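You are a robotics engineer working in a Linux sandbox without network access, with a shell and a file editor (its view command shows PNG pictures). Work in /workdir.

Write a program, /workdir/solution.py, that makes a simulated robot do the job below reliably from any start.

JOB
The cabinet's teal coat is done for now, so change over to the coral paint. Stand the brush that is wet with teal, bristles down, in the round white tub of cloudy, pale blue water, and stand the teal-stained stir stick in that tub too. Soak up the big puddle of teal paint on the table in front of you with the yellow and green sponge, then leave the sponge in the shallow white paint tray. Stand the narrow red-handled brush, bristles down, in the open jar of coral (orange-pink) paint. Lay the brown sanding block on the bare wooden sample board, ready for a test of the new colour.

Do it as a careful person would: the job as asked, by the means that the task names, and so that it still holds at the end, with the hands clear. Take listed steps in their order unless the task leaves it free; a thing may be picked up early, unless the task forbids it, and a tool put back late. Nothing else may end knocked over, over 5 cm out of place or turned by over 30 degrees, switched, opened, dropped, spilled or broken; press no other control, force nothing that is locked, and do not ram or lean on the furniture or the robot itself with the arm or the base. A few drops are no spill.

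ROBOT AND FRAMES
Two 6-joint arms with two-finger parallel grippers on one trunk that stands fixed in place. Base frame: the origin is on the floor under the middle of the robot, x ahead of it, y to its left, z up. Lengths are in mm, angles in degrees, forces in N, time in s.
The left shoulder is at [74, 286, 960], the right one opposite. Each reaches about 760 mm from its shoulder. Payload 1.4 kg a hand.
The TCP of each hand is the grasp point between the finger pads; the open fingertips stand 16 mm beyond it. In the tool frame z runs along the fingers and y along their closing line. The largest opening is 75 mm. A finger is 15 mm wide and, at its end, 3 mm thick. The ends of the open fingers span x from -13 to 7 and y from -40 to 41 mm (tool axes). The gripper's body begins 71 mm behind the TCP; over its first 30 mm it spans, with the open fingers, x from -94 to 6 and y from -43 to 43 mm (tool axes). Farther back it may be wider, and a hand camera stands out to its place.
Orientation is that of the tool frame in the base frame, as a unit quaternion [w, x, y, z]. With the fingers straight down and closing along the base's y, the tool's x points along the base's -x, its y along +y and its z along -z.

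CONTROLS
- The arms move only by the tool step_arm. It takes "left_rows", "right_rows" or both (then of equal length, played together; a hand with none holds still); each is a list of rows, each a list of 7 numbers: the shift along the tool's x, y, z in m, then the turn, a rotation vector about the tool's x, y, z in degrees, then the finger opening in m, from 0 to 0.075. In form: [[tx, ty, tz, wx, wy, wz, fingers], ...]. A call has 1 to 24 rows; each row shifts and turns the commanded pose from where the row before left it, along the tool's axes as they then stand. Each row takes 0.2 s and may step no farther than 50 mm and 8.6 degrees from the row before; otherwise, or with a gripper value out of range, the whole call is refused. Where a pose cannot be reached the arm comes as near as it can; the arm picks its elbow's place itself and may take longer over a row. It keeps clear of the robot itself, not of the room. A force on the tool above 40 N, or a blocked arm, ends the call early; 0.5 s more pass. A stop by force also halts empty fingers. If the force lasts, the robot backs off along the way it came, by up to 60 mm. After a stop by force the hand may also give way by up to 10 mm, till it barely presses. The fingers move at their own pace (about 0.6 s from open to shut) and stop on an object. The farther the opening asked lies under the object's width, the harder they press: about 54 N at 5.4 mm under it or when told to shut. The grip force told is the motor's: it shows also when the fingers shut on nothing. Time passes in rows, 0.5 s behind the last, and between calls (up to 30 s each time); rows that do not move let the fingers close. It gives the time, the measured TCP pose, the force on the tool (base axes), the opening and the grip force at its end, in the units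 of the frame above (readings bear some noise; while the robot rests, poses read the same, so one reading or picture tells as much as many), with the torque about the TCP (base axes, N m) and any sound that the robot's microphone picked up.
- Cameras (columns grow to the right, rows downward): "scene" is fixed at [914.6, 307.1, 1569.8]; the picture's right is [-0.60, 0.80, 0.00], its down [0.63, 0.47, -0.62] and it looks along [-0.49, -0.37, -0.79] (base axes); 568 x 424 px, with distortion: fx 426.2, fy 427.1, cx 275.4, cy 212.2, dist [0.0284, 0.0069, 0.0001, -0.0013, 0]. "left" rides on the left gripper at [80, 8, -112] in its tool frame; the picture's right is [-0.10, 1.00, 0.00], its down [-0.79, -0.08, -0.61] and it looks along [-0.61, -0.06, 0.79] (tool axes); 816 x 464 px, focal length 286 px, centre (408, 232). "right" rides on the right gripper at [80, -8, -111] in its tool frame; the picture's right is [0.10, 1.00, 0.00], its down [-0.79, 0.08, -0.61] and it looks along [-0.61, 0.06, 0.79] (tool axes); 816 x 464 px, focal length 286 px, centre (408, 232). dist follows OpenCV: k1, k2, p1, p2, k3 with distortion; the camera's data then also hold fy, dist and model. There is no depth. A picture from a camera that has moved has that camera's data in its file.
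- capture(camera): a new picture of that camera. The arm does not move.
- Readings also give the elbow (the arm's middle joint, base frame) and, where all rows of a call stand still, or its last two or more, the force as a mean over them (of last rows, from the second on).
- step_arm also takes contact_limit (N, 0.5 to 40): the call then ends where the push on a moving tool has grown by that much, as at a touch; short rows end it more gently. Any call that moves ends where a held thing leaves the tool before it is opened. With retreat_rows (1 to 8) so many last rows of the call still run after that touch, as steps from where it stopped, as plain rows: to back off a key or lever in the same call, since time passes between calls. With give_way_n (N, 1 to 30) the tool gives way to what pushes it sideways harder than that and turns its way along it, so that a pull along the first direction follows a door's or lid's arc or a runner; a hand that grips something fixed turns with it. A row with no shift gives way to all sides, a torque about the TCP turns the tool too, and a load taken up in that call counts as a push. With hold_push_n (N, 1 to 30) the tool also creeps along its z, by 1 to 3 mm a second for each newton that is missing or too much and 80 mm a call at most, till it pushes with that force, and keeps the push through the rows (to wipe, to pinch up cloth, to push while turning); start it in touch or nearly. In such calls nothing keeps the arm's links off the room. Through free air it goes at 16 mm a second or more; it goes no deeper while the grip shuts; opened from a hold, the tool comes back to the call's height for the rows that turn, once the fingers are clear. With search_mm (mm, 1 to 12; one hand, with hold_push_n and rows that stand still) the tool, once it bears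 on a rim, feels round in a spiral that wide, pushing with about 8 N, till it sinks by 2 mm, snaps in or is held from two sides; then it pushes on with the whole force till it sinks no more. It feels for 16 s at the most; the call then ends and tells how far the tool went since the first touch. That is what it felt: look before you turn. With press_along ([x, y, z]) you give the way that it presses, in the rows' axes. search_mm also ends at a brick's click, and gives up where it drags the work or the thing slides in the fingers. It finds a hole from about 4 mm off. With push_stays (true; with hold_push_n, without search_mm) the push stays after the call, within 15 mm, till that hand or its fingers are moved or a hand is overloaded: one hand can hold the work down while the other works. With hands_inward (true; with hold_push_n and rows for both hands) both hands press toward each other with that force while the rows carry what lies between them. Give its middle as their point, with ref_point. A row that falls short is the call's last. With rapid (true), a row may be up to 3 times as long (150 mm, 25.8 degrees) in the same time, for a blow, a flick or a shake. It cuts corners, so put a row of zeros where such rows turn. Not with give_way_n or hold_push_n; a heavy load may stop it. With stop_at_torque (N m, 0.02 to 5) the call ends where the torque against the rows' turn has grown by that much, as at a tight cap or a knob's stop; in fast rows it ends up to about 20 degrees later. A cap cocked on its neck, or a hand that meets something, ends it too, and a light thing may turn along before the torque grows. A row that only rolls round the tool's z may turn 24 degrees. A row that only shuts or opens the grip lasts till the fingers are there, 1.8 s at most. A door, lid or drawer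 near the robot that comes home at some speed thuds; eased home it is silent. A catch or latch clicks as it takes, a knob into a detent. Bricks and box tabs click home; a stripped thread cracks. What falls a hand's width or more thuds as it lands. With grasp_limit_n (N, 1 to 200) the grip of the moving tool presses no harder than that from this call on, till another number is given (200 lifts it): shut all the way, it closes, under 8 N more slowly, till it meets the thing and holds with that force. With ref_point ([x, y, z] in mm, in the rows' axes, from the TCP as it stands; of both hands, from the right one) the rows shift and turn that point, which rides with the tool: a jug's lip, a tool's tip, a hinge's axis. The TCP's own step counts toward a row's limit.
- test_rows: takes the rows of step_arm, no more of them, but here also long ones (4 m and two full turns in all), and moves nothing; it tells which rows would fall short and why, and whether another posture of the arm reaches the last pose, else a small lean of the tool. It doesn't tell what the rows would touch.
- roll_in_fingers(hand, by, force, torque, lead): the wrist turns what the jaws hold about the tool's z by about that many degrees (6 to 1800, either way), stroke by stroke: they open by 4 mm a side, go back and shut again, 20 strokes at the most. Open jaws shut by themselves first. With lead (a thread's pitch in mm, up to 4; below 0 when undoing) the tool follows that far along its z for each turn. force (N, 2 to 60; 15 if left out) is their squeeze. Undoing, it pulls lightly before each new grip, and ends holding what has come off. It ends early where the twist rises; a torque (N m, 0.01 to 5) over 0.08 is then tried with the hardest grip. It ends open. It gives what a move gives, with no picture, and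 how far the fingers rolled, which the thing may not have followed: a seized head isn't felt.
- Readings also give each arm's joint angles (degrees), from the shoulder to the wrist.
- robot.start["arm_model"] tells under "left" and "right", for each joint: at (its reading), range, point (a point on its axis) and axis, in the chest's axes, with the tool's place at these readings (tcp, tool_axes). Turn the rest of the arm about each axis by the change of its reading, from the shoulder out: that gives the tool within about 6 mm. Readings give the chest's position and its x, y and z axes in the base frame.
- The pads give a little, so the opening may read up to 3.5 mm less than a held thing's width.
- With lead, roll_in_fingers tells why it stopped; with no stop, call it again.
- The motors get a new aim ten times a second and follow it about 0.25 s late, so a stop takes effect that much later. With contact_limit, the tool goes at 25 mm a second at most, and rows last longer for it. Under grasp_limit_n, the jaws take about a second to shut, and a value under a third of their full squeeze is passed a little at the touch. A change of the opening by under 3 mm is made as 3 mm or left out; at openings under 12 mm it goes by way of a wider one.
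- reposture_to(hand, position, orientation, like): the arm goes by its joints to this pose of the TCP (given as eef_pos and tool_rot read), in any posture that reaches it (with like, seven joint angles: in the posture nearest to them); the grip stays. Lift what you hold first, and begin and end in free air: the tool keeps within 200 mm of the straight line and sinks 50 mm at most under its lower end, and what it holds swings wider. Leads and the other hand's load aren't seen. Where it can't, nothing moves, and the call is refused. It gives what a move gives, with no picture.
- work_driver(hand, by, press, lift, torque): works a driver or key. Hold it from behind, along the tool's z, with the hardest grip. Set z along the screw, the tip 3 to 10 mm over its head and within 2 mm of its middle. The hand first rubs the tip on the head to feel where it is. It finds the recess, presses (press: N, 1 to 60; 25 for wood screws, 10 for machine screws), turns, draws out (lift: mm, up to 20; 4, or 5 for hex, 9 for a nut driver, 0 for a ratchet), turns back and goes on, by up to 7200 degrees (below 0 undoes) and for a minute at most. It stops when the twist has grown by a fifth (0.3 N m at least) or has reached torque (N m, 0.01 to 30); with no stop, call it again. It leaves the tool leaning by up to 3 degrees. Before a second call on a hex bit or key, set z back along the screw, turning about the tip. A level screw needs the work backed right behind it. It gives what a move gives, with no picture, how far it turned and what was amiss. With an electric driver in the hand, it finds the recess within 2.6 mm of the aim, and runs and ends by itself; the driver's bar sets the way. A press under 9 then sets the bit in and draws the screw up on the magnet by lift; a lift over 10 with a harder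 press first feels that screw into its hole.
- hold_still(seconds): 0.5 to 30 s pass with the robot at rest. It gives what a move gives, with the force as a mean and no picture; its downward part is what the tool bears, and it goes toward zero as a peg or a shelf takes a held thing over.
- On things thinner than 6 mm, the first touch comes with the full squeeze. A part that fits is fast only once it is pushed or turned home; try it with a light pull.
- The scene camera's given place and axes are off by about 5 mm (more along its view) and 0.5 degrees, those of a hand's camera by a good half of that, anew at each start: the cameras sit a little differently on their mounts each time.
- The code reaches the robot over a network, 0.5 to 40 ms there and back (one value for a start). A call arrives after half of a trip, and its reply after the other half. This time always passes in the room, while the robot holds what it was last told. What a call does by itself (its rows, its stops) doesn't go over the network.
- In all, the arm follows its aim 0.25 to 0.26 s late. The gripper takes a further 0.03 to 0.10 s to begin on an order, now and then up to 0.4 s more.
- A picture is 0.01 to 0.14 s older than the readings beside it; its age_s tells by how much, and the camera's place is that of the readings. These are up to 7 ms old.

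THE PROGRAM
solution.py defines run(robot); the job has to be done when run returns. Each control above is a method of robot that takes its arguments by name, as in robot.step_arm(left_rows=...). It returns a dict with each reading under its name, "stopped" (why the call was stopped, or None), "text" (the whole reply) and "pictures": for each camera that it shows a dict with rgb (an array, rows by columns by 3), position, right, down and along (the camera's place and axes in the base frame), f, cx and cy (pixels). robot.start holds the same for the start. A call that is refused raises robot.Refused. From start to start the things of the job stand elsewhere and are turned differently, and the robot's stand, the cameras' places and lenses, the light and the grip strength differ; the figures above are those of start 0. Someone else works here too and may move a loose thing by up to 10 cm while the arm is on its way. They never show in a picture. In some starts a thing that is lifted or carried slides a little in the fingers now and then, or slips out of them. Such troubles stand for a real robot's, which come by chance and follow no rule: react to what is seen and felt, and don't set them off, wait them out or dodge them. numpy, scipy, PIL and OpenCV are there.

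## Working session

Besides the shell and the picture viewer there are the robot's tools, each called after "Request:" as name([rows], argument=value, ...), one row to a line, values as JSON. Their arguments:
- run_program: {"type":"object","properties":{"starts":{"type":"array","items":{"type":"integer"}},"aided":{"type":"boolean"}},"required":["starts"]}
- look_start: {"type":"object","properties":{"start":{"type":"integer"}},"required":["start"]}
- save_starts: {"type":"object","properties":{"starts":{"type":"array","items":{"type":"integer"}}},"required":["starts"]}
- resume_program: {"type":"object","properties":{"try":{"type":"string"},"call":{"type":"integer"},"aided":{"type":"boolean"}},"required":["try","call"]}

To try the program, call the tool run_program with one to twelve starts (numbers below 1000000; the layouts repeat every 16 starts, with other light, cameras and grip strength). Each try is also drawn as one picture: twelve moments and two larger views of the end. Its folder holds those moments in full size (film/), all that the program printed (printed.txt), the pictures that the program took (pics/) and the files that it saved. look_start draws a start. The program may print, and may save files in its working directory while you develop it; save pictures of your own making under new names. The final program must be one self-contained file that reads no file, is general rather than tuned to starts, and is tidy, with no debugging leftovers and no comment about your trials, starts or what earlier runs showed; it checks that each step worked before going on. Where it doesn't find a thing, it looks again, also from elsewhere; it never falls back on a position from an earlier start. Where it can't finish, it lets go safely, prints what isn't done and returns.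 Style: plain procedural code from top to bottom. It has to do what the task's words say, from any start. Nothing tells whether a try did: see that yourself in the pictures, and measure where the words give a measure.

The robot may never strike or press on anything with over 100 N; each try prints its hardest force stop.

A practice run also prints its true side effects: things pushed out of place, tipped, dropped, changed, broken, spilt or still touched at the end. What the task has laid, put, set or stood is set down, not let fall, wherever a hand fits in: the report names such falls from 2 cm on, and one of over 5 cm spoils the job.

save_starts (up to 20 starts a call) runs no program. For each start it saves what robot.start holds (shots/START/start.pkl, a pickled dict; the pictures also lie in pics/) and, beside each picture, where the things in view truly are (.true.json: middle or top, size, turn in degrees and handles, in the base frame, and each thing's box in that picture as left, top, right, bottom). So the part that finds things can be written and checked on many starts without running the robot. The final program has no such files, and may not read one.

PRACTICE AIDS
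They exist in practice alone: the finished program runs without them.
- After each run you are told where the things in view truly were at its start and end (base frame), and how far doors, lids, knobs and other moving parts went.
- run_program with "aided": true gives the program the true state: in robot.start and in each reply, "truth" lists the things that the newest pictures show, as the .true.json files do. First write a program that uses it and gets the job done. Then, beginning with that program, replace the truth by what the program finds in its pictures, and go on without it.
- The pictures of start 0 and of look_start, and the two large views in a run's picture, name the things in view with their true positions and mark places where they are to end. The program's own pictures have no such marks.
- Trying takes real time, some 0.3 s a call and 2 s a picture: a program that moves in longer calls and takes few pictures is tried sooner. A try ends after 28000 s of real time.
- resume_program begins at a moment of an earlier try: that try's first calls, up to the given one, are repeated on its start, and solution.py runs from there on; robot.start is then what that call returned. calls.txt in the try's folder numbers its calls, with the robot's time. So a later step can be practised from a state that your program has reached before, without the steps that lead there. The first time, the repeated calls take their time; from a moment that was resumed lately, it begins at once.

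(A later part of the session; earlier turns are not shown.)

```bash
cd /workdir; cat src/a_base.py src/b_models.py src/c_vision.py
```

```text
"""Change over from teal to coral paint.

Lengths are in mm and angles in degrees. A pose is a pair (position, rotation matrix).
Shape models of the things are fitted to the edges in every picture. The same fit keeps a
running estimate of the errors of the cameras and of the arms' joint readings.
"""
import itertools

import cv2
import numpy as np
from scipy.spatial.transform import Rotation

TABLE = 720.0
X, Y, Z = np.eye(3)
SIDE = {"left": 1.0, "right": -1.0}


# ---------------------------------------------------------------- geometry

def turn(axis, degrees):
    return cv2.Rodrigues(np.asarray(axis, float) * np.radians(degrees))[0]


def turn_vector(R):
    return np.degrees(Rotation.from_matrix(R).as_rotvec())


def unit(v):
    return v / np.maximum(np.linalg.norm(v, axis=-1, keepdims=True), 1e-9)


def heading(degrees):
    angle = np.radians(degrees)
    return np.stack([np.cos(angle), np.sin(angle), 0 * angle], -1)


def bearing(v):
    return np.degrees(np.arctan2(v[1], v[0]))


def chain(a, b):
    return a[0] + a[1] @ b[0], a[1] @ b[1]


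def inverse(a):
    return -a[1].T @ a[0], a[1].T


def carry(pose, points):
    return np.asarray(points, float) @ pose[1].T + pose[0]


def shifted(pose, by):
    return pose[0] + by, pose[1]


def nudged(pose, six):
    """The pose, shifted and turned along its own axes."""
    return chain(pose, (six[:3], turn(six[3:], 1.0)))


def apart(a, b):
    """Distance and angle between two poses."""
    return np.array([np.linalg.norm(a[0] - b[0]), np.linalg.norm(turn_vector(a[1].T @ b[1]))])


def between(a, b, share):
    return a[0] + share * (b[0] - a[0]), a[1] @ turn(turn_vector(a[1].T @ b[1]), share)


def lying(place):
    """The pose of a thing that lies flat at (x, y, yaw)."""
    return np.array([place[0], place[1], TABLE]), turn(Z, place[2])


# ---------------------------------------------------------------- the arms

# the elbow stays somewhat bent, since a straight arm is hard to steer
JOINT_LOW = np.array([-145.0, -88.0, -59.0, -88.0, -88.0, -118.0])
JOINT_HIGH = np.array([145.0, 118.0, 85.0, 88.0, 88.0, 118.0])
TOOL_AXES = np.array([[0.0, 0.0, 1.0], [0.0, 1.0, 0.0], [-1.0, 0.0, 0.0]])
WRIST_TO_TCP = np.array([44.0, 0.0, 166.3])


def other_hand(hand):
    return "left" if hand == "right" else "right"


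def arm_base(hand):
    return np.array([60.0, 300.0 * SIDE[hand], 960.0])


def arm_links(hand, q):
    """Shoulder, elbow, two wrist points and TCP, and the tool's rotation."""
    points, R = [arm_base(hand)], turn(Z, q[0])
    for pitch, link in zip((0.0, *q[1:4]), ([20, 0, 0], [0, 0, 264], [245, 0, 60], [74, 0, 0])):
        R = R @ turn(Y, pitch)
        points.append(points[-1] + R @ link)
    R = R @ turn(Z, q[4]) @ turn(X, q[5]) @ TOOL_AXES
    return np.array(points[1:] + [points[-1] + R @ WRIST_TO_TCP]), R


def forward(hand, q):
    points, R = arm_links(hand, q)
    return points[-1], R


def joints_for(hand, pose, least_elbow=-90.0):
    """The joint angles that give this tool pose, or come nearest to it where the arm is too short."""
    wrist = pose[0] - pose[1] @ WRIST_TO_TCP - arm_base(hand)
    swing = bearing(wrist)
    R = turn(Z, -swing) @ pose[1]
    yaw = np.degrees(np.arcsin(np.clip(R[1, 2], -1, 1)))
    pitch = bearing([R[0, 2], -R[2, 2]])
    rest = turn(Z, -yaw) @ turn(Y, -pitch) @ R @ TOOL_AXES.T
    out = np.hypot(*wrist[:2]) - 20 - 74 * np.cos(np.radians(pitch))
    up = wrist[2] + 74 * np.sin(np.radians(pitch))
    upper, fore, straight = 264.0, 252.24, -76.24
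    bend = np.degrees(np.arccos(np.clip((out**2 + up**2 - upper**2 - fore**2) / (2 * upper * fore), -1, 1)))
    elbow = max(straight + bend, least_elbow)
    shoulder = 90 - bearing([out, up]) - bearing(upper * X + fore * heading(elbow - straight))
    return np.array([swing, shoulder, elbow, pitch - shoulder - elbow, yaw, bearing(rest[1:, 1])])


def read_pose(reply, hand):
    w, x, y, z = reply[hand + "_tool_rot"]
    return np.array(reply[hand + "_eef_pos"], float), Rotation.from_quat([x, y, z, w]).as_matrix()


# ---------------------------------------------------------------- shapes and colours of the things

WET, STICK, SPONGE, NARROW, BLOCK = "teal brush", "stir stick", "sponge", "red brush", "sanding block"
TUB, TRAY, JAR, BOARD = "tub", "tray", "coral jar", "sample board"
TOP = "table"
LONG, ROUND = (WET, STICK, NARROW), (TUB, JAR)

# hue, its tolerance, least and greatest saturation, with the table taken as white
PALETTE = {"pine": (66, 17, 0.10, 0.40), "wood": (69, 15, 0.19, 0.75), "cork": (62, 11, 0.36, 1.1),
           "teal": (-144, 24, 0.27, 9.0), "water": (-150, 30, 0.07, 0.36), "green": (158, 24, 0.13, 9.0),
           "yellow": (82, 14, 0.45, 9.0), "red": (32, 11, 0.22, 9.0), "coral": (47, 11, 0.22, 1.1)}


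def rounded(length, width, radius):
    """A rectangle with round corners, anticlockwise."""
    corners = ((1, 1), (-1, 1), (-1, -1), (1, -1))
    return np.array([np.multiply(sign, (length / 2 - radius, width / 2 - radius)) + radius * heading(a)[:2]
                     for k, sign in enumerate(corners) for a in np.linspace(90 * k, 90 * k + 90, 10)])


def circle(radius):
    return rounded(2 * radius, 2 * radius, radius)


def mirrored(*profile):
    """An outline from pairs of (place along the thing, half width), anticlockwise."""
    half = np.array(profile, float)
    return np.vstack([half * [1, -1], half[::-1]])


# length, width, height; x runs toward the bristles or the painted end
SIZE = {WET: (228, 42, 14), SPONGE: (92, 62, 32), BLOCK: (110, 62, 30), BOARD: (180, 100, 14), NARROW: (228, 22, 11),
        TUB: (114, 114, 100), JAR: (78, 78, 68), TRAY: (142, 126, 20), STICK: (200, 18, 4)}
# colour, outline, and the heights of its lower and its upper edge; the long things are rounded between the two
PIECES = {
    WET: [("pine", mirrored((-114, 1), (-111, 5), (-105, 8.5), (-95, 11.5), (-80, 13.2), (-70, 13.5), (-50, 12),
                            (-30, 9.5), (-15, 8), (-5, 8.5), (2, 11.5), (8, 16), (14, 18), (32, 18)), 1.5, 13),
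          ("wood", mirrored((64, 17.5), (85, 19)), 3, 12.5), ("teal", mirrored((85, 19), (112, 20.5)), 4, 12)],
    NARROW: [("red", mirrored((-114, 1), (-111, 4.5), (-100, 7.5), (-80, 9.2), (-70, 9.2), (-50, 8), (-30, 7),
                              (-15, 7.3), (0, 8.6), (31, 9)), 1, 10.5),
             ("wood", mirrored((64, 9.3), (113, 11.5)), 2.5, 9.5)],
    STICK: [("wood", mirrored((-100, 9), (40, 9)), 0, 4), ("teal", mirrored((40, 9), (100, 9)), 0, 4)],
    SPONGE: [("green", rounded(94, 64, 7), None, 30), ("yellow", rounded(94, 64, 7), 2, None)],
    BLOCK: [("cork", rounded(109, 61, 4), 3, 27)],
    BOARD: [("wood", rounded(180, 100, 1), 1.5, 14)],
    TRAY: [("white", rounded(142, 126, 13), 17, 19)],
    TUB: [("rim", circle(57), 100, 100), ("water", circle(51), None, 66)],
    JAR: [("coral", circle(37.5), None, 67), ("coral", circle(38), 2, None)]}
THINGS = list(SIZE)
STEPS = {WET: TUB, STICK: TUB, SPONGE: TRAY, NARROW: JAR, BLOCK: BOARD}
# the height at which things lie on each support
SUPPORT = {TOP: 0.0, TRAY: 3.0, BOARD: 14.0}
# inner radius at the floor and at the rim, and height of the floor
VESSEL = {TUB: (46.0, 54.0, 3.0), JAR: (34.0, 34.0, 4.0)}
YAW_RANGE = {WET: 360, STICK: 360, NARROW: 360, SPONGE: 180, BLOCK: 180, BOARD: 180, TRAY: 180, TUB: 1, JAR: 1}


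def outline_samples(name):
    """Points round each piece: place, outward normal, the two heights, and colour."""
    rows, colours = [], []
    for colour, outline, near, far in PIECES[name]:
        loop = np.vstack([outline, outline[:1]])
        way = np.r_[0, np.cumsum(np.linalg.norm(np.diff(loop, axis=0), axis=1))]
        at = np.arange(2.5, way[-1] - 1, 4.5)
        before, point, after = (np.c_[np.interp(at + d, way, loop[:, 0]), np.interp(at + d, way, loop[:, 1])]
                                for d in (-1, 0, 1))
        for p, t in zip(point, unit(after - before)):
            joint = name in LONG and abs(t[1]) > 0.9 and abs(p[0]) < 95
            heights = (far, far) if joint else (near, far)
            rows.append([*p, t[1], -t[0], *(np.nan if h is None else h for h in heights)])
            colours.append(colour)
    return np.array(rows), np.array(colours)


OUTLINES = {name: outline_samples(name) for name in THINGS}


def middle_of(name, pose):
    return carry(pose, SIZE[name][2] / 2 * Z)


def tip_of(name, pose):
    return carry(pose, [SIZE[name][0] / 2, 0, SIZE[name][2] / 2])


def leaning(name, tip, angles):
    """The pose, or poses, of a long thing that stands on its tip; the angles are direction, lean and spin."""
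    R = Rotation.from_euler("ZYX", np.add(angles, [0, 90, 0]), degrees=True).as_matrix()
    return tip - R @ [SIZE[name][0] / 2, 0, SIZE[name][2] / 2], R


def distance_to(name, pose, points):
    """How far the points are from a thing; tub, jar and tray count as their walls."""
    length, width, height = SIZE[name]
    local = (points - pose[0]) @ pose[1]
    if name in ROUND:
        aside = np.hypot(local[:, 0], local[:, 1]) - length / 2
    else:
        if name == WET:
            width = np.interp(local[:, 0], (-5, 14), (27, width))
        beyond = np.c_[np.abs(local[:, 0]) - length / 2, np.abs(local[:, 1]) - width / 2]
        aside = np.linalg.norm(np.maximum(beyond, 0), axis=1) + np.minimum(beyond.max(1), 0)
    if name in (*ROUND, TRAY):
        aside = np.abs(aside + 3) - 3
    over = np.abs(local[:, 2] - height / 2) - height / 2
    return np.hypot(np.maximum(aside, 0), np.maximum(over, 0)) + np.minimum(np.maximum(aside, over), 0)
# ---------------------------------------------------------------- pictures

def given_camera(picture):
    axes = np.array([picture["right"], picture["down"], picture["along"]], float).T
    return np.array(picture["position"], float), Rotation.from_matrix(axes).as_matrix()


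def project(view, camera, points):
    local = (points - camera[0]) @ camera[1]
    u = np.clip(local[..., :2] / np.maximum(local[..., 2:], 1e-3), -3, 3)
    if view["dist"].any():
        k1, k2, p1, p2, k3 = view["dist"]
        x, y = u[..., 0], u[..., 1]
        r = np.minimum(x * x + y * y, 1.2)
        gain = 1 + r * (k1 + r * (k2 + r * k3))
        u = np.stack([x * gain + 2 * p1 * x * y + p2 * (r + 2 * x * x),
                      y * gain + p1 * (r + 2 * y * y) + 2 * p2 * x * y], -1)
    return u * view["focal"] + view["centre"]


def sample(image, pixels):
    """The image's values at these pixels, zero outside it; bytes stand for 0 to 1."""
    grid = pixels.reshape(-1, pixels.shape[-2], 2).astype(np.float32)
    values = cv2.remap(image, grid, None, cv2.INTER_LINEAR).reshape(pixels.shape[:-1] + image.shape[2:])
    return values / np.float32(255) if image.dtype == np.uint8 else values


def table_grid(xs, ys, height=0.0):
    return np.dstack([*np.meshgrid(xs, ys), np.full((len(ys), len(xs)), TABLE + height)])


def ramp(value, at, width):
    return np.clip((value - at) / width + 0.5, 0, 1)


def prepare(picture, camera):
    """Balances the picture on the grey table and works out its colour maps."""
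    view = {"focal": np.array([picture["f"], picture.get("fy", picture["f"])]),
            "centre": np.array([picture["cx"], picture["cy"]]) - 0.5,
            "dist": np.array(picture.get("dist", np.zeros(5)), float)}
    rgb = cv2.GaussianBlur(np.asarray(picture["rgb"], np.float32), (0, 0), 0.7)
    grey = sample(rgb, project(view, camera, table_grid(np.arange(340, 860, 7), np.arange(-460, 460, 7))))
    grey = grey[grey.min(-1) > 90]
    if len(grey) < 100:
        grey = rgb[rgb.min(-1) >= np.median(rgb.min(-1))]
    white = np.ones(3)
    for limit in (0.25, 0.12, 0.06):
        tint = np.ptp(grey / white, axis=1) / (grey / white).mean(1)
        white = np.median(grey[tint <= max(limit, np.percentile(tint, 20))], axis=0)
    r, g, b = cv2.split(rgb / white.astype(np.float32))
    light = (r + g + b) / 3
    view["levels"] = np.dstack([light, 0.866 * (r - g), (r + g) / 2 - b])
    hue = np.degrees(np.arctan2(view["levels"][..., 2], view["levels"][..., 1]))
    strength = np.hypot(view["levels"][..., 1], view["levels"][..., 2]) / (light + 0.02)
    burnt = ramp(rgb[..., 0], 250, 6)
    for colour, (middle, tolerance, least, most) in PALETTE.items():
        off = (hue - middle + 180) % 360 - 180
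        off = np.maximum(-off, off - 14 * burnt)
        view[colour] = np.uint8(255 * ramp(-off, -tolerance, 8) * ramp(strength, least, 0.06)
                                * ramp(-strength, -most, 0.1) * ramp(light, 0.16, 0.08))
    redder_than_wood = np.maximum(ramp(view["levels"][..., 1] / (light + 0.02), 0.19, 0.04), burnt)
    view["cork"] = np.uint8(view["cork"] * (0.4 + 0.6 * redder_than_wood))
    view["grey"] = np.uint8(255 * ramp(-strength, -0.11, 0.06))
    view["open"] = np.uint8(255 * (light > 0.14))
    return view


def blank(view, camera, balls):
    """Marks these balls (x, y, z, radius) as blocking the view."""
    depths = (balls[:, :3] - camera[0]) @ camera[1][:, 2]
    for pixel, radius, depth in zip(project(view, camera, balls[:, :3]), balls[:, 3], depths):
        if depth > 40:
            cv2.circle(view["open"], pixel.astype(int).tolist(), int(radius * view["focal"][0] / depth), 0, -1)


# ---------------------------------------------------------------- coarse search

CELL = 3.0


def layers(name):
    """What a thing looks like from above: colour map, height, weight, outline, band, and rim around it."""
    if name == TRAY:
        return [("bright", 18, 1.0, PIECES[TRAY][0][1], 6, 1), ("grey", 10, 0.4, PIECES[TRAY][0][1], 99, None)]
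    if name == TUB:
        return [("edge", 100, 0.8, circle(58), 5, 4), ("water", 72, 0.6, circle(48), 99, 12),
                ("grey", 100, 0.2, circle(56), 8, None)]
    if name == JAR:
        return [("coral", 62, 1.0, circle(35), 99, 14), ("coral", 30, 0.5, circle(38), 99, 22)]
    if name == SPONGE:
        return [("green", 29, 1.0, PIECES[SPONGE][0][1], 99, 3)]
    rim = 2 + SIZE[name][2] / 3
    found = [(colour, (near + far) / 2, 1.0 if k else 2.0, outline, 99, rim)
             for k, (colour, outline, near, far) in enumerate(PIECES[name])]
    if name in (WET, NARROW):
        found.append(("grey", 9, 0.5, mirrored((36, 6), (60, 6)), 99, None))
    return found


def template(name):
    """A stack of correlation kernels, one for each layer, in pixels of 1 mm."""
    half = int(np.hypot(*SIZE[name][:2]) / 2 + 30)
    kernels, total = [], sum(layer[2] for layer in layers(name))
    for _, _, weight, outline, band, rim in layers(name):
        mask = cv2.fillPoly(np.zeros((2 * half + 1,) * 2, np.uint8), [np.int32(np.round(outline + half))], 1)
        inside = (mask > 0) & (cv2.distanceTransform(mask, cv2.DIST_L2, 5) <= band)
        kernel = inside / inside.sum()
        if rim is not None:
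            away = cv2.distanceTransform(1 - mask, cv2.DIST_L2, 5)
            around = (away > rim) & (away <= rim + 7)
            kernel = kernel - around / around.sum()
        kernels.append(cv2.blur(np.float32(kernel * weight / total * CELL**2), (3, 3)))
    return np.dstack(kernels)


def from_above(view, camera, colour, grid):
    pixels = project(view, camera, grid)
    if colour not in ("bright", "edge"):
        return sample(view[colour], pixels)
    light = np.log(sample(view["levels"], pixels)[..., 0] + 0.05)
    usable = cv2.erode(sample(view["open"], pixels), np.ones((3, 3)))
    if colour == "edge":
        return np.minimum(cv2.morphologyEx(light, cv2.MORPH_GRADIENT, np.ones((3, 3))) / 0.2, 1) * usable
    return np.clip((light - cv2.medianBlur(cv2.GaussianBlur(light, (0, 0), 2.5), 5)) / 0.12, -0.6, 0.6) * usable


def lying_suspects(view, camera, name, region):
    """The best poses, as (score, pose), for a thing that lies flat within the region (x0, x1, y0, y1)."""
    stack, span, found = template(name), YAW_RANGE[name], []
    half, yaws = len(stack) // 2, np.arange(0, span, 4.0 if span == 360 else 7.5)
    cells = int(half / CELL)
    xs, ys = (np.arange(low - cells * CELL, high + cells * CELL, CELL) for low, high in (region[:2], region[2:]))
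    maps = np.float32(np.dstack([from_above(view, camera, colour, table_grid(xs, ys, level))
                                 for colour, level, *_ in layers(name)]))
    scores = np.zeros((len(yaws), len(ys) - 2 * cells, len(xs) - 2 * cells), np.float32)
    for k, yaw in enumerate(yaws):
        R = turn(Z, yaw)[:2, :2] / CELL
        turned = cv2.warpAffine(stack, np.c_[R, cells - R @ [half, half]], (2 * cells + 1,) * 2)
        scores[k] = cv2.matchTemplate(maps, turned, cv2.TM_CCORR)
    for _ in range(6 if name in (TRAY, STICK, BLOCK) else 3):
        k, row, column = np.unravel_index(scores.argmax(), scores.shape)
        found.append((scores.max(), lying([region[0] + column * CELL, region[2] + row * CELL, yaws[k]])))
        alike = np.abs((yaws - yaws[k] + span / 2) % span - span / 2) < 35
        scores[alike, max(row - 8, 0):row + 9, max(column - 8, 0):column + 9] = -9
    return found


def likeliest(shots, name, trials, above):
    """Those of the trial poses, as (score, pose), at which a long thing's colours show best above that height."""
    rows, colours = (a[::2] for a in OUTLINES[name])
    matches, counts = np.zeros((2, len(trials[0])))
    for colour, part in itertools.product(sorted(set(colours)), np.array_split(np.arange(len(matches)), 4)):
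        edge = rows[colours == colour]
        inner, outer = (trials[0][part, None] + np.c_[edge[:, :2] + out * edge[:, 2:4], edge[:, 4:].mean(1)]
                        @ trials[1][part].transpose(0, 2, 1) for out in (-min(SIZE[name][1] / 4, 6), 7))
        for view, camera in shots:
            pixels, image = project(view, camera, inner), cv2.GaussianBlur(view[colour], (0, 0), 1.0)
            counted = (inner[..., 2] > above) & (sample(view["open"], pixels) > 0.5)
            contrast = sample(image, pixels) - 0.5 * sample(image, project(view, camera, outer))
            matches[part] += (np.maximum(contrast, 0) * counted).sum(1)
            counts[part] += counted.sum(1)
    scores, found = matches / (0.6 * counts + 0.15 * len(rows) * len(shots)), []
    ends = trials[0] - trials[1][:, :, 0] * SIZE[name][0] / 2
    for _ in range(4):
        k = scores.argmax()
        found.append((scores[k], (trials[0][k], trials[1][k])))
        scores[np.linalg.norm(ends - ends[k], axis=1) < 14] = 0
    return found


# ---------------------------------------------------------------- fitting shapes to edges

def silhouette(name, pose, camera):
    """A thing's visible edge points and their normals in its own frame, and their colours."""
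    rows, colours = OUTLINES[name]
    eye = pose[1].T @ (camera[0] - pose[0])
    outward = np.c_[rows[:, 2:4], np.zeros(len(rows))]
    if name in LONG:
        points, radii = np.c_[rows[:, :2], rows[:, 4:].mean(1)], (rows[:, 5:] - rows[:, 4:5]) / 2
        sight = (eye - points) * np.where(eye[2] > points[:, 2:], 1, -1)
        normals = unit(sight[:, 2:] * outward - np.outer((sight * outward).sum(1) * radii[:, 0].astype(bool), Z))
        return points + radii * (normals - outward), normals, colours
    facing = (unit(eye[:2] - rows[:, :2]) * rows[:, 2:4]).sum(1)
    heights = np.where((facing > 0) == (eye[2] > 0), rows[:, 4], rows[:, 5])
    keep = np.isfinite(heights)
    if name in ROUND:
        at_rim = rows[:, :2] + (eye[:2] - rows[:, :2]) * ((SIZE[name][2] - heights) / (eye[2] - heights))[:, None]
        keep &= (np.abs(facing) > 0.4) | (colours == "rim")
        keep &= (np.linalg.norm(at_rim, axis=1) < 52) | (colours != "water")
    return np.c_[rows[:, :2], heights][keep], outward[keep], colours[keep]


def hidden(points, camera, poses, name):
    """Which points lie behind one of the other things, or in line with a handle that might be taken for them."""
    covered = np.zeros(len(points), bool)
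    for other, pose in poses.items():
        if other not in (name, TRAY) and (other not in LONG or pose[0][2] > TABLE + 20):
            length, width, height = np.minimum(SIZE[other], (300, 28 if other in LONG else 300, 300))
            local, eye = carry(inverse(pose), points), carry(inverse(pose), camera[0])
            for level in np.linspace(0.25, 1, 4) * height:
                share = (level - local[:, 2]) / (eye[2] - local[:, 2] + 1e-6)
                cut = (local + share[:, None] * (eye - local))[:, :2] / [length / 2 + 2, width / 2 + 2]
                within = np.linalg.norm(cut, ord=2 if YAW_RANGE[other] == 1 else np.inf, axis=1) < 1
                covered |= within & (share > (-1 if name in LONG and other in LONG else 0)) & (share < 1)
    return covered


def find_edges(view, camera, name, poses, reach):
    """Searches across a thing's outline for its edges.

    Gives the points (own frame), their normals in the picture, where along these the edges
    lie, which edges were found, and which points are in plain view."""
    pose = poses[name]
    points, normals, colours = silhouette(name, pose, camera)
    pixels, along, outward = (project(view, camera, carry(pose, p))
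                              for p in (points, points + np.cross(Z, normals), points + normals))
    across = unit((along - pixels)[:, ::-1] * [1, -1])
    across *= np.sign(((outward - pixels) * across).sum(1))[:, None]
    steps = np.arange(-reach - 1.5, reach + 1.6, 0.5)
    line = pixels[:, None] + steps[None, :, None] * across[:, None]
    levels = sample(view["levels"], line)
    tint = np.array([heading(PALETTE[c][0])[:2] if c in PALETTE else (0, 0) for c in colours])
    plain = np.isin(colours, ("white", "rim"))
    signal = np.where(plain[:, None], levels[..., 0], (levels[..., 1:] * tint[:, None]).sum(-1))
    signal[colours == "cork"] /= 0.3 + 0.7 * levels[colours == "cork", :, 0]
    drop = (signal[:, :-4] - signal[:, 4:]) / np.clip(levels[..., 0].max(1, keepdims=True) / 0.8, 0.5, 1)
    drop[colours == "rim"] = np.abs(drop[colours == "rim"])
    for colour in set(colours) & set(PALETTE):
        drop[colours == colour] *= 0.3 + 0.7 * sample(view[colour], line[colours == colour])[:, :-4]
    clear = sample(view["open"], line) > 0.99
    drop *= clear[:, :-4] & clear[:, 4:]
    peak = (np.minimum(drop, 0.1 + 0.3 * drop) * np.exp(-0.7 * (steps[2:-2] / (reach + 0.5))**2)).argmax(1)
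    k, i = np.clip(peak, 1, drop.shape[1] - 2), np.arange(len(points))
    bend = np.minimum(drop[i, k - 1] - 2 * drop[i, k] + drop[i, k + 1], -1e-6)
    offset = steps[k + 2] + np.clip(0.25 * (drop[i, k - 1] - drop[i, k + 1]) / bend, -0.75, 0.75)
    middle = len(steps) // 2
    visible = clear[:, middle - 3] & clear[:, middle + 3] & ~hidden(carry(pose, points), camera, poses, name)
    if name in LONG:
        visible &= np.abs(unit(carry(inverse(pose), camera[0]) - points)[:, 0]) < 0.92
    if name == TUB and WET in poses and (np.abs(tip_of(WET, poses[WET]) - pose[0]) < (55, 55, 66)).all():
        visible &= colours != "water"
    found = visible & (peak == k) & (drop[i, k] > np.where(colours == "water", 0.025, 0.035))
    return points, across, (pixels * across).sum(1) + offset, found, visible


def agreement(shots, name, poses):
    """The share of the visible outline that lies on edges, and how much of it the shots show in all."""
    agreeing, seen, share = 0, 0, 0
    for view, camera in shots:
        distance = np.linalg.norm(poses[name][0] - camera[0])
        slack = max(1.3, (2.8 if name == TUB else 1.8) * view["focal"][0] / distance)
        points, across, edges, found, visible = find_edges(view, camera, name, poses, np.ceil(slack) + 2)
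        off = np.abs(edges - (project(view, camera, carry(poses[name], points)) * across).sum(1))
        agreeing, seen, share = agreeing + (found & (off < slack)).sum(), seen + visible.sum(), share + visible.mean()
    return agreeing / max(seen, 12), share


def fit(arrange, names, mean, spread, free, reaches, start=None):
    """Fits parameters with a Gaussian prior to the edges of the named things. Gives the new mean and covariance.

    arrange(parameters) gives the shots, as (view, camera), and the poses of the things; only the parameters listed
    in free act on them. Each round has one reach for each shot: how many pixels away an edge may be."""
    now, result = np.array(mean if start is None else start, float), spread
    for reach in reaches:
        shots, poses = arrange(now)
        pairs = list(itertools.product(range(len(shots)), names))
        edges = [find_edges(*shots[k], name, poses, reach[k]) for k, name in pairs]
        across, target, found = (np.concatenate([e[part] for e in edges]) for part in (1, 2, 3))
        slack = np.concatenate([np.full(len(e[0]), max(reach[k] / 3, 1)) for (k, _), e in zip(pairs, edges)])

        def predicted(parameters):
            eyes, placed = arrange(parameters)
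            pixels = [project(*eyes[k], carry(placed[name], e[0])) for (k, name), e in zip(pairs, edges)]
            return (np.vstack(pixels) * across).sum(1)

        here, slope = predicted(now), np.zeros((len(target), len(now)))
        for k in free:
            slope[:, k] = (predicted(now + 0.01 * (np.arange(len(now)) == k)) - here) / 0.01
        residual, step = target - here + slope @ (now - mean), now - mean
        for softness in (2.0, 1.0, 0.7, 0.7):
            weight = found / (1 + ((residual - slope @ step) / (softness * slack))**2) / 2.0**2
            result = np.linalg.solve(np.eye(len(now)) + spread @ (slope.T * weight) @ slope, spread)
            step = result @ (slope.T @ (weight * residual))
        now = mean + step
    return now, (result + result.T) / 2


def fit_alone(shots, name, pose, others, deviations):
    """Fits one thing, starting at the pose. Gives agreement, visible share and pose."""
    def arrange(six):
        return shots, {**others, name: nudged(pose, six)}

    scales = [view["focal"][0] / np.linalg.norm(pose[0] - camera[0]) for view, camera in shots]
    reaches = np.clip(np.round(np.outer((11, 7, 4, 2), scales)), 2, 24)
    six, _ = fit(arrange, [name], np.zeros(6), np.diag(deviations**2), np.flatnonzero(deviations), reaches)
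    return *agreement(shots, name, arrange(six)[1]), nudged(pose, six)


# ---------------------------------------------------------------- following a thing between the fingers

def texture(view, blur):
    """The details of a picture at one scale, much the same in any light."""
    light = view["levels"][..., :1] + 0.05
    image = np.dstack([0.5 * np.log(light), view["levels"][..., 1:] / light])
    return np.tanh((cv2.GaussianBlur(image, (0, 0), blur) - cv2.GaussianBlur(image, (0, 0), 3 * blur)) / 0.08)


def face_points(name, eye):
    """Points on the top of a thing, and on the end of it that faces the eye."""
    (length, width, height), edge = SIZE[name], OUTLINES[name][0]
    edge = edge[edge[:, 1] > 0]
    edge = edge[np.argsort(edge[:, 0])]
    along = np.arange(1 - length / 2, length / 2, 1.5)
    if name in LONG:
        half = np.interp(along, edge[:, 0], edge[:, 1])
        return np.vstack([np.c_[along, share * half, np.full(len(along), height * (1 - share**2 / 3))]
                          for share in np.linspace(-0.95, 0.95, 9)])
    profile = [(x, height) for x in along] + [(np.sign(eye[0]) * length / 2, z) for z in np.arange(0, height, 1.0)]
    return np.array([(x, y, z) for x, z in profile for y in np.linspace(-0.35, 0.35, 9) * width])


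def slid(points, slides):
    """The points, shifted along the tool's x and z and swung about its y, for each of the slides."""
    R = Rotation.from_rotvec(np.outer(np.radians(slides[:, 2]), Y)).as_matrix()
    return (points + (np.outer(slides[:, 0], X) + np.outer(slides[:, 1], Z))[:, None]) @ R.transpose(0, 2, 1)


def track(first_view, view, camera, points, last, random):
    """The slide that best carries the first picture's texture at these points to the new one, and how well it does."""
    pixels = project(view, camera, points)
    inside = (pixels[:, 1] > 6) & (pixels[:, 1] < 318)
    points, pixels = points[inside], pixels[inside]
    scales = [(sample(texture(first_view, blur), pixels), texture(view, blur), stride)
              for blur, stride in ((5, 7), (3, 4), (2, 2), (1.3, 2), (1.3, 2))]
    best = (-1, last)
    for deviations, count in (((1.5, 1.5, 1.5), 300), ((7, 5, 6), 1800), ((10, 7, 16), 1800)):
        centre, spread = last, np.diag(np.square(deviations))
        for before, image, stride in scales:
            slides = np.vstack([last, random.multivariate_normal(centre, spread, count)])
            now = sample(image, project(view, camera, slid(points[::stride], slides))).reshape(len(slides), -1)
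            before = before[::stride].ravel()
            scores = now @ before / np.sqrt(np.maximum((now**2).sum(1), 0.5 * before @ before) * (before @ before))
            scores -= 0.03 * np.log1p((((slides - last) / [4, 3, 4])**2).sum(1))
            elite = slides[np.argsort(-scores)[:20]]
            centre, spread, count = elite[0], np.cov(elite.T) + 0.1 * np.eye(3), 400
        best = max(best, (scores.max(), centre), key=lambda option: option[0])
        if best[0] > 0.7:
            break
    return best
```

```bash
cd /workdir; cat src/d_world.py
```

```text
# ---------------------------------------------------------------- the running estimate

PARTS = {"scene": [8, 8, 8, 0.5, 0.5, 0.5], **{name: [0] * 6 for name in THINGS}}
for _hand in SIDE:
    PARTS[_hand, "offsets"] = [1.0, 2.0, 1.5, 2.5, 2.0, 2.5]
    PARTS[_hand, "play"] = [0.15, 0.2, 0.25, 0.3, 0.3, 0.3]
    PARTS[_hand, "sag"] = [0.7, 0.7, 0.7]
    PARTS[_hand, "mount"] = [0.8, 0.8, 0.8, 0.35, 0.35, 0.35]
ENDS = np.cumsum([len(deviations) for deviations in PARTS.values()])
SLOT = {part: np.arange(end - len(PARTS[part]), end) for part, end in zip(PARTS, ENDS)}
# how loosely a thing's pose is known at first, along its own axes
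FLAT = np.array([12.0, 12.0, 0.0, 0.0, 0.0, 8.0])
STANDING = np.array([2.5, 4.0, 3.0, 20.0, 2.5, 4.0])
PROPPED = np.array([12.0, 12.0, 4.0, 6.0, 3.0, 8.0])
IN_HAND = np.array([2.5, 0.7, 2.0, 2.0, 1.5, 1.5])
# the outline of one wide open finger in the tool frame, as the hand's camera sees it
FINGER = np.array([[-30, 37.5, -22], [-14.5, 37.5, 0.5], [-7.5, 37.5, 9], [-1, 37.5, 13], [3.5, 37.8, 13],
                   [3.6, 40.3, 16], [4, 42.2, 11], [4, 43.2, 5.5], [4, 45.7, -7], [4, 51, -21], [4, 57, -35]])


def new_world(robot):
    start = robot.start
    world = {"robot": robot, "reply": start, "random": np.random.default_rng(1), "mean": np.zeros(ENDS[-1]),
             "spread": np.diag(np.concatenate(list(PARTS.values())) ** 2.0), "anchor": {}, "where": {},
             "scene": given_camera(start["pictures"]["scene"]), "shots": [], "puddle": np.zeros((0, 3)),
             "soaked": False, "wipes": 0, "lifted": set(), "laid": set(), "snags": []}
    for hand in SIDE:
        mount = chain(inverse(read_pose(start, hand)), given_camera(start["pictures"][hand]))
        world[hand] = {"aim": read_pose(start, hand), "grip": 75.0, "lead": np.zeros(6),
                       "mount": mount_from_fingers(start["pictures"][hand], mount)}
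    return world


def mount_from_fingers(picture, mount):
    """The camera's pose on the hand, shifted until the open fingers appear where they should."""
    view = prepare(picture, given_camera(picture))
    points, normals = [], []
    for side in (1, -1):
        line = np.vstack([np.linspace(a, b, int(np.linalg.norm(b - a) / 2) + 2) for a, b in zip(FINGER, FINGER[1:])])
        line = line * [1, side, 1]
        pixels = project(view, mount, line)
        points.append(line)
        normals.append(unit(np.gradient(pixels, axis=0)[:, ::-1]) * [side, -side])
    points, normals = np.vstack(points), np.vstack(normals)
    bright = np.minimum(view["levels"][..., 0] + np.hypot(view["levels"][..., 1], view["levels"][..., 2]), 0.7)
    shift = np.zeros(3)
    for step, gap in ((2.0, 3.5), (0.7, 2.0), (0.25, 1.5)):
        trials = shift + step * np.array(list(itertools.product(range(-4, 5), repeat=3)))
        pixels = project(view, mount, points - trials[:, None])
        contrast = (sample(bright, pixels + gap * normals) - sample(bright, pixels - gap * normals)).mean(1)
        shift = trials[(contrast - 0.0004 * (trials**2).sum(1)).argmax()]
    return shifted(mount, shift)


def fade(world, part, keep, deviations):
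    """Keeps only a share of what is known about one part, and adds new doubt."""
    slot = SLOT[part]
    world["mean"][slot] *= keep
    world["spread"][slot, :] *= keep
    world["spread"][:, slot] *= keep
    world["spread"][slot, slot] += np.square(deviations)


def looseness(name, where, pose):
    on_table = PROPPED if where == TOP and pose[0][2] > TABLE + 1 else FLAT
    return (IN_HAND if where in SIDE else STANDING if where in ROUND else on_table) * [1, 1, 1, 1, 1, name not in ROUND]


def note(world, name, where, pose):
    """Notes a thing at this pose: on the table, in or on another thing, or in a hand."""
    world["where"][name], world["anchor"][name] = where, chain(inverse(frame_of(world, where)), pose)
    fade(world, name, 0.0, looseness(name, where, pose))


def forget(world, name):
    world["where"].pop(name, None)


def held_by(world, hand):
    return next((name for name, where in world["where"].items() if where == hand), None)


def joint_errors(hand, q, state):
    """How far the joints truly are from their readings q."""
    points, _ = arm_links(hand, q)
    out = (points - points[0]) @ heading(q[0])
    levers = [(out[1] + 2 * out[3]) / 1000 - 0.9, (out[3] - out[1]) / 250 - 1.0, (out[4] - out[2]) / 200 - 0.4]
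    return state[SLOT[hand, "offsets"]] + state[SLOT[hand, "play"]] + np.r_[0, state[SLOT[hand, "sag"]] * levers, 0, 0]


def true_joints(world, hand, state=None):
    q = joints_for(hand, read_pose(world["reply"], hand))
    return q + joint_errors(hand, q, world["mean"] if state is None else state)


def true_tool(world, hand, state=None):
    return forward(hand, true_joints(world, hand, state))


def camera_pose(world, source, state):
    if source == "scene":
        return nudged(world["scene"], state[SLOT["scene"]])
    return nudged(chain(true_tool(world, source, state), world[source]["mount"]), state[SLOT[source, "mount"]])


def slots_of(*owners):
    return np.concatenate([SLOT[part] for part in PARTS if part in owners or part[0] in owners])


def frame_of(world, where, state=None):
    """The frame that a thing moves along with: that of its hand, of its vessel, or of the base."""
    if where in SIDE:
        return true_tool(world, where, state)
    return anchored(world, where, state) if where in ROUND else (np.zeros(3), np.eye(3))


def anchored(world, name, state=None):
    """A thing's pose in the frame that it moves along with."""
    return nudged(world["anchor"][name], (world["mean"] if state is None else state)[SLOT[name]])


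def pose_of(world, name, state=None):
    return chain(frame_of(world, world["where"][name], state), anchored(world, name, state))


def all_poses(world, state=None):
    return {name: pose_of(world, name, state) for name in world["where"]}


def rough_alignment(world, view, source, names):
    """A state, drawn from the estimate's spread, at which the things' colours fall where they should."""
    mean, slots = world["mean"], slots_of(source)
    camera, inner, outer, colours = camera_pose(world, source, mean), [], [], []
    for name in names:
        pose = pose_of(world, name)
        points, normals, tints = (a[::2] for a in silhouette(name, pose, camera))
        inner.append(carry(pose, points - min(SIZE[name][1] / 3.5, 8) * normals))
        outer.append(carry(pose, points + 8 * normals))
        colours.append(tints)
    points, colours = np.array([np.vstack(inner), np.vstack(outer)]), np.concatenate(colours)
    pixels = project(view, camera, points)
    slope = np.array([project(view, camera_pose(world, source, mean + 0.01 * (np.arange(len(mean)) == k)), points)
                      - pixels for k in slots]) / 0.01
    near = (np.abs(pixels - view["centre"]).max(0) < view["centre"] + 40).all(1)
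    prior = world["spread"][np.ix_(slots, slots)]
    centre, spread, stiffness = np.zeros(len(slots)), 1.5 * prior, np.linalg.inv(prior)
    for blur in (4.0, 3.0, 2.0, 1.5):
        draws = centre + world["random"].normal(size=(1200, len(slots))) @ np.linalg.cholesky(spread).T
        score = -0.15 * ((draws @ stiffness) * draws).sum(1)
        for colour in sorted(set(colours[near]) & set(PALETTE)):
            pick = near & (colours == colour)
            values = sample(cv2.GaussianBlur(view[colour], (0, 0), blur),
                            pixels[:, pick] + np.tensordot(draws, slope[:, :, pick], 1))
            score += np.maximum(values[:, 0] - values[:, 1], 0).sum(1)
        best = draws[np.argsort(-score)[:40]]
        centre, spread = best.mean(0), 1.3 * np.cov(best.T) + 0.002 * prior
    return mean + world["spread"][:, slots] @ stiffness @ centre


# ---------------------------------------------------------------- looking

WORK_AREA = (230, 880, -560, 500)
# corners of one shut finger and of the gripper's body, in the tool frame
FINGER_HULL = np.array([[4, 0, 17], [4, 4, 17], [4, 9, -7], [4, 28, -55], [4, 28, -71], [4, 0, -71], [-8, 0, 10],
                        [-30, 0, -22], [-94, 0, -66], [-94, 14, -66]])
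BODY_HULL = np.array(list(itertools.product((8, -94), (-46, 46), (-65, -95))))


def view_of(world, source, picture):
    """The prepared picture, with the arms blanked out."""
    camera = camera_pose(world, source, world["mean"])
    view = prepare(picture, camera)
    for hand in set(SIDE) - {source}:
        blank(view, camera, arm_balls(hand, true_joints(world, hand), world["reply"][hand + "_opening"]))
    if source == "scene":
        view["open"] *= (view["levels"][..., 0] > 0.3) | (np.abs(view["levels"][..., 1:]).sum(-1) > 0.14)
    else:
        finger = FINGER_HULL + world["reply"][source + "_opening"] / 2 * Y
        for corners in (finger, finger * [1, -1, 1], BODY_HULL):
            hull = cv2.convexHull(np.int32(project(view, world[source]["mount"], corners)))
            cv2.polylines(cv2.fillConvexPoly(view["open"], hull, 0), [hull], True, 0, 5)
    return view


def overlap(name, pose, others):
    """The share of a thing's axis that lies within the other things."""
    axis = carry(pose, np.outer(np.linspace(-0.48, 0.48, 33) * SIZE[name][0], X) + 2 * Z)
    return np.mean(np.any([distance_to(other, at, axis) < 0 for other, at in others.items()] or [False], 0))


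def best_suspect(shots, name, suspects, others, deviations):
    """The pose of the suspect that fits the edges best, or None if none is convincing."""
    best, best_pose = 0.95, None
    for score, pose in suspects:
        agree, visible, pose = fit_alone(shots, name, pose, others, deviations)
        total = score + agree - overlap(name, pose, others)
        if score > 0.3 and agree > 0.45 and visible > 0.3 and total > best:
            best, best_pose = total, pose
    return best_pose


def propped(name, pose, eye, others):
    """The lowest pose that looks the same from the eye as this flat one, and rests on the other things."""
    ends = carry(pose, np.outer([-0.5, 0.5], X) * SIZE[name][0])
    for rises in sorted(itertools.product(np.arange(0, 60, 3.5), repeat=2), key=lambda two: sum(two) + max(two) / 9):
        tail, tip = ends + (eye - ends) * np.c_[list(rises)] / (eye[2] - TABLE)
        raised = (tail + tip) / 2, turn(Z, bearing(tip - tail)) @ turn(Y, np.degrees(np.arcsin(unit(tail - tip)[2])))
        if not overlap(name, raised, others):
            return raised
    return pose


def support_under(name, pose, poses):
    """What a thing that lies at this pose rests on."""
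    for support in (TRAY, BOARD):
        if name in STEPS and support in poses:
            if (np.abs(carry(inverse(poses[support]), pose[0])[:2]) < np.array(SIZE[support][:2]) / 2 - 28).all():
                return support
    return TOP


def search(world, shot, poses, name, anywhere):
    """Searches for a lying thing, round its noted place or all over the table. Gives its pose, or None."""
    region = WORK_AREA if anywhere else np.repeat(poses[name][0][:2], 2) + [-135, 135, -135, 135]
    others = {other: pose for other, pose in poses.items() if other != name}
    neighbours = {other: pose for other, pose in others.items() if other != world["where"].get(name)}
    suspects = [(score - 0.6 * overlap(name, pose, neighbours), pose)
                for score, pose in lying_suspects(*shot, name, region)]
    if name in world["lifted"]:
        suspects = [(score, propped(name, pose, shot[1][0], others)) for score, pose in suspects if score > 0.3]
    if not anywhere:
        suspects.append((max([0.3] + [score for score, _ in suspects]) + 0.15, poses[name]))
    return best_suspect([shot], name, suspects, others, 0.8 * FLAT * [1, 1, 1, 1, 1, name not in ROUND])


def standing_trials(world, name, vessel):
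    """Random poses of a long thing that stands in the vessel and leans on its rim; brushes lean right across."""
    floor_radius, rim_radius, floor = VESSEL[vessel]
    tip_side, rim_side, out, rise, spin = world["random"].random((5, 12000 if name == STICK else 30000))
    tips = floor_radius * np.sqrt(out)[:, None] * heading(360 * tip_side) + np.outer(floor + 20 * rise**2, Z)
    ways = unit((rim_radius - 6) * heading(360 * rim_side) + SIZE[vessel][2] * Z - tips)
    leans = np.degrees(np.arccos(ways[:, 2]))
    keep = (leans > (8 if name == STICK else 39)) & (leans < 52)
    return leaning(name, tips[keep] + anchored(world, vessel)[0], np.c_[bearing(ways.T), leans, 180 * spin][keep])


def search_standing(world, name):
    """Searches the recent shots for a thing in its vessel, and notes its pose. True if they show it."""
    vessel, others = STEPS[name], {other: pose for other, pose in all_poses(world).items() if other != name}
    shots = [({**view, "open": view["open"].copy()}, camera) for view, camera in world["shots"]]
    if name == STICK and world["where"].get(WET) == vessel:
        for shot in shots:
            blank(*shot, thing_balls(WET, others[WET]) + [0, 0, 0, 5])
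    suspects = likeliest(shots, name, standing_trials(world, name, vessel), TABLE + SIZE[vessel][2])
    pose = best_suspect(shots, name, suspects, others, STANDING)
    if pose is not None:
        note(world, name, vessel, pose)
    return pose is not None


def note_hold(world, name, hand, pose):
    """Notes a thing at this pose in the hand; the next picture is the one that slides are measured against."""
    note(world, name, hand, pose)
    world[hand].update(slide=np.zeros(3), imprint=None)


def follow_hold(world, hand, view):
    """Notes how far the held thing has slid and swung between the fingers, as far as the picture shows it."""
    arm, name = world[hand], held_by(world, hand)
    first_view, first_hold = arm["imprint"] = arm["imprint"] or (view, world["anchor"][name])
    camera = nudged(arm["mount"], world["mean"][SLOT[hand, "mount"]])
    points = carry(first_hold, face_points(name, carry(inverse(first_hold), camera[0])))
    score, slide = track(first_view, view, camera, points, arm["slide"], world["random"])
    change, swing = np.linalg.norm(slide - arm["slide"]), turn(Y, slide[2])
    arm["tracked"] = score > min(0.25 + change / 50, 0.5)
    if arm["tracked"]:
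        fade(world, name, 1.0, IN_HAND * min(change / 10, 2))
        arm["slide"], world["anchor"][name] = slide, chain((swing @ [slide[0], 0, slide[1]], swing), first_hold)


def search_hanging(world, hand):
    """Notes the held squat thing as hanging from the fingertips by one end, if the last two shots show it so."""
    name, tool = held_by(world, hand), true_tool(world, hand)
    pose, (length, _, height) = pose_of(world, name), SIZE[name]
    end = np.sign(carry(inverse(pose), tool[0])[0])
    R = Rotation.align_vectors([pose[1][:, 1], end * Z], [Y, X])[0].as_matrix()
    suspects = [(0.47, (carry(tool, 10 * Z) - R @ [end * (length / 2 - depth), 0, height * level], R))
                for depth in (3, 15, 27) for level in (0.3, 0.7)]
    others = {other: at for other, at in all_poses(world).items() if other != name}
    found = best_suspect(world["shots"][-2:], name, [(0.7, pose), *suspects], others, 3 * IN_HAND)
    if found is not None and apart(found, pose)[1] > 30:
        note_hold(world, name, hand, found)


def look(world, source, wanted=(), anywhere=False, picture=None):
    """Updates the estimate from one picture. Gives the names of the things that it shows at their noted places.

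    It searches for wanted things that it doesn't show there; the scene camera also for others that have moved."""
    if picture is None:
        picture = world["robot"].capture(camera=source)["pictures"][source]
    view, where = view_of(world, source, picture), world["where"]
    if source in SIDE and held_by(world, source):
        follow_hold(world, source, view)

    def arrange(state):
        return [(view, camera_pose(world, source, state))], all_poses(world, state)

    def fitted(names, start, reaches):
        free = [k for k in slots_of(source, *names, *set(SIDE) & {where[name] for name in names})
                if world["spread"][k, k]]
        return fit(arrange, names, world["mean"], world["spread"], free, np.c_[reaches], start)

    def graded(state, least_agreement, least_visible):
        shots, poses = arrange(state)
        grades = {name: agreement(shots, name, poses) for name in poses if where[name] not in (source, *ROUND)}
        return {name: agree for name, (agree, visible) in grades.items()
                if agree >= least_agreement and visible > least_visible}

    flat = [name for name in where if where[name] in SUPPORT]
    state = rough_alignment(world, view, source, flat) if flat else world["mean"].copy()
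    names = list(graded(state, 0, 0.1))
    if names:
        state = fitted(names, state, [6, 4, 3, 2])[0]
    grades, plain = graded(state, 0, 0.15), graded(state, 0, 0.4) if source == "scene" else {}
    for name in THINGS:
        roaming = name in wanted and (anywhere or name not in where)
        # a long thing that was moved lengthways still fits in part
        doubtful = grades.get(name, 0) < (0.8 if name in LONG and name in wanted else 0.45)
        if doubtful and (roaming or name in (*wanted, *plain) and where[name] in SUPPORT):
            shots, poses = arrange(state)
            pose = search(world, shots[0], poses, name, roaming)
            if pose is not None and (grades.get(name, 0) < 0.45 or apart(pose, poses[name])[0] > 8):
                note(world, name, support_under(name, pose, poses), pose)
                state[SLOT[name]] = 0
                world["shots"] = [] if name in ROUND else world["shots"]
    names = list(graded(state, 0.35, 0.1))
    if names:
        world["mean"], world["spread"] = fitted(names, state, [3, 2])
    world["shots"] = world["shots"][-4:] + arrange(world["mean"])[0]
    standing = {name for name in wanted if where.get(name) in ROUND and search_standing(world, name)}
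    return standing | set(graded(world["mean"], 0.45, 0.15))
```

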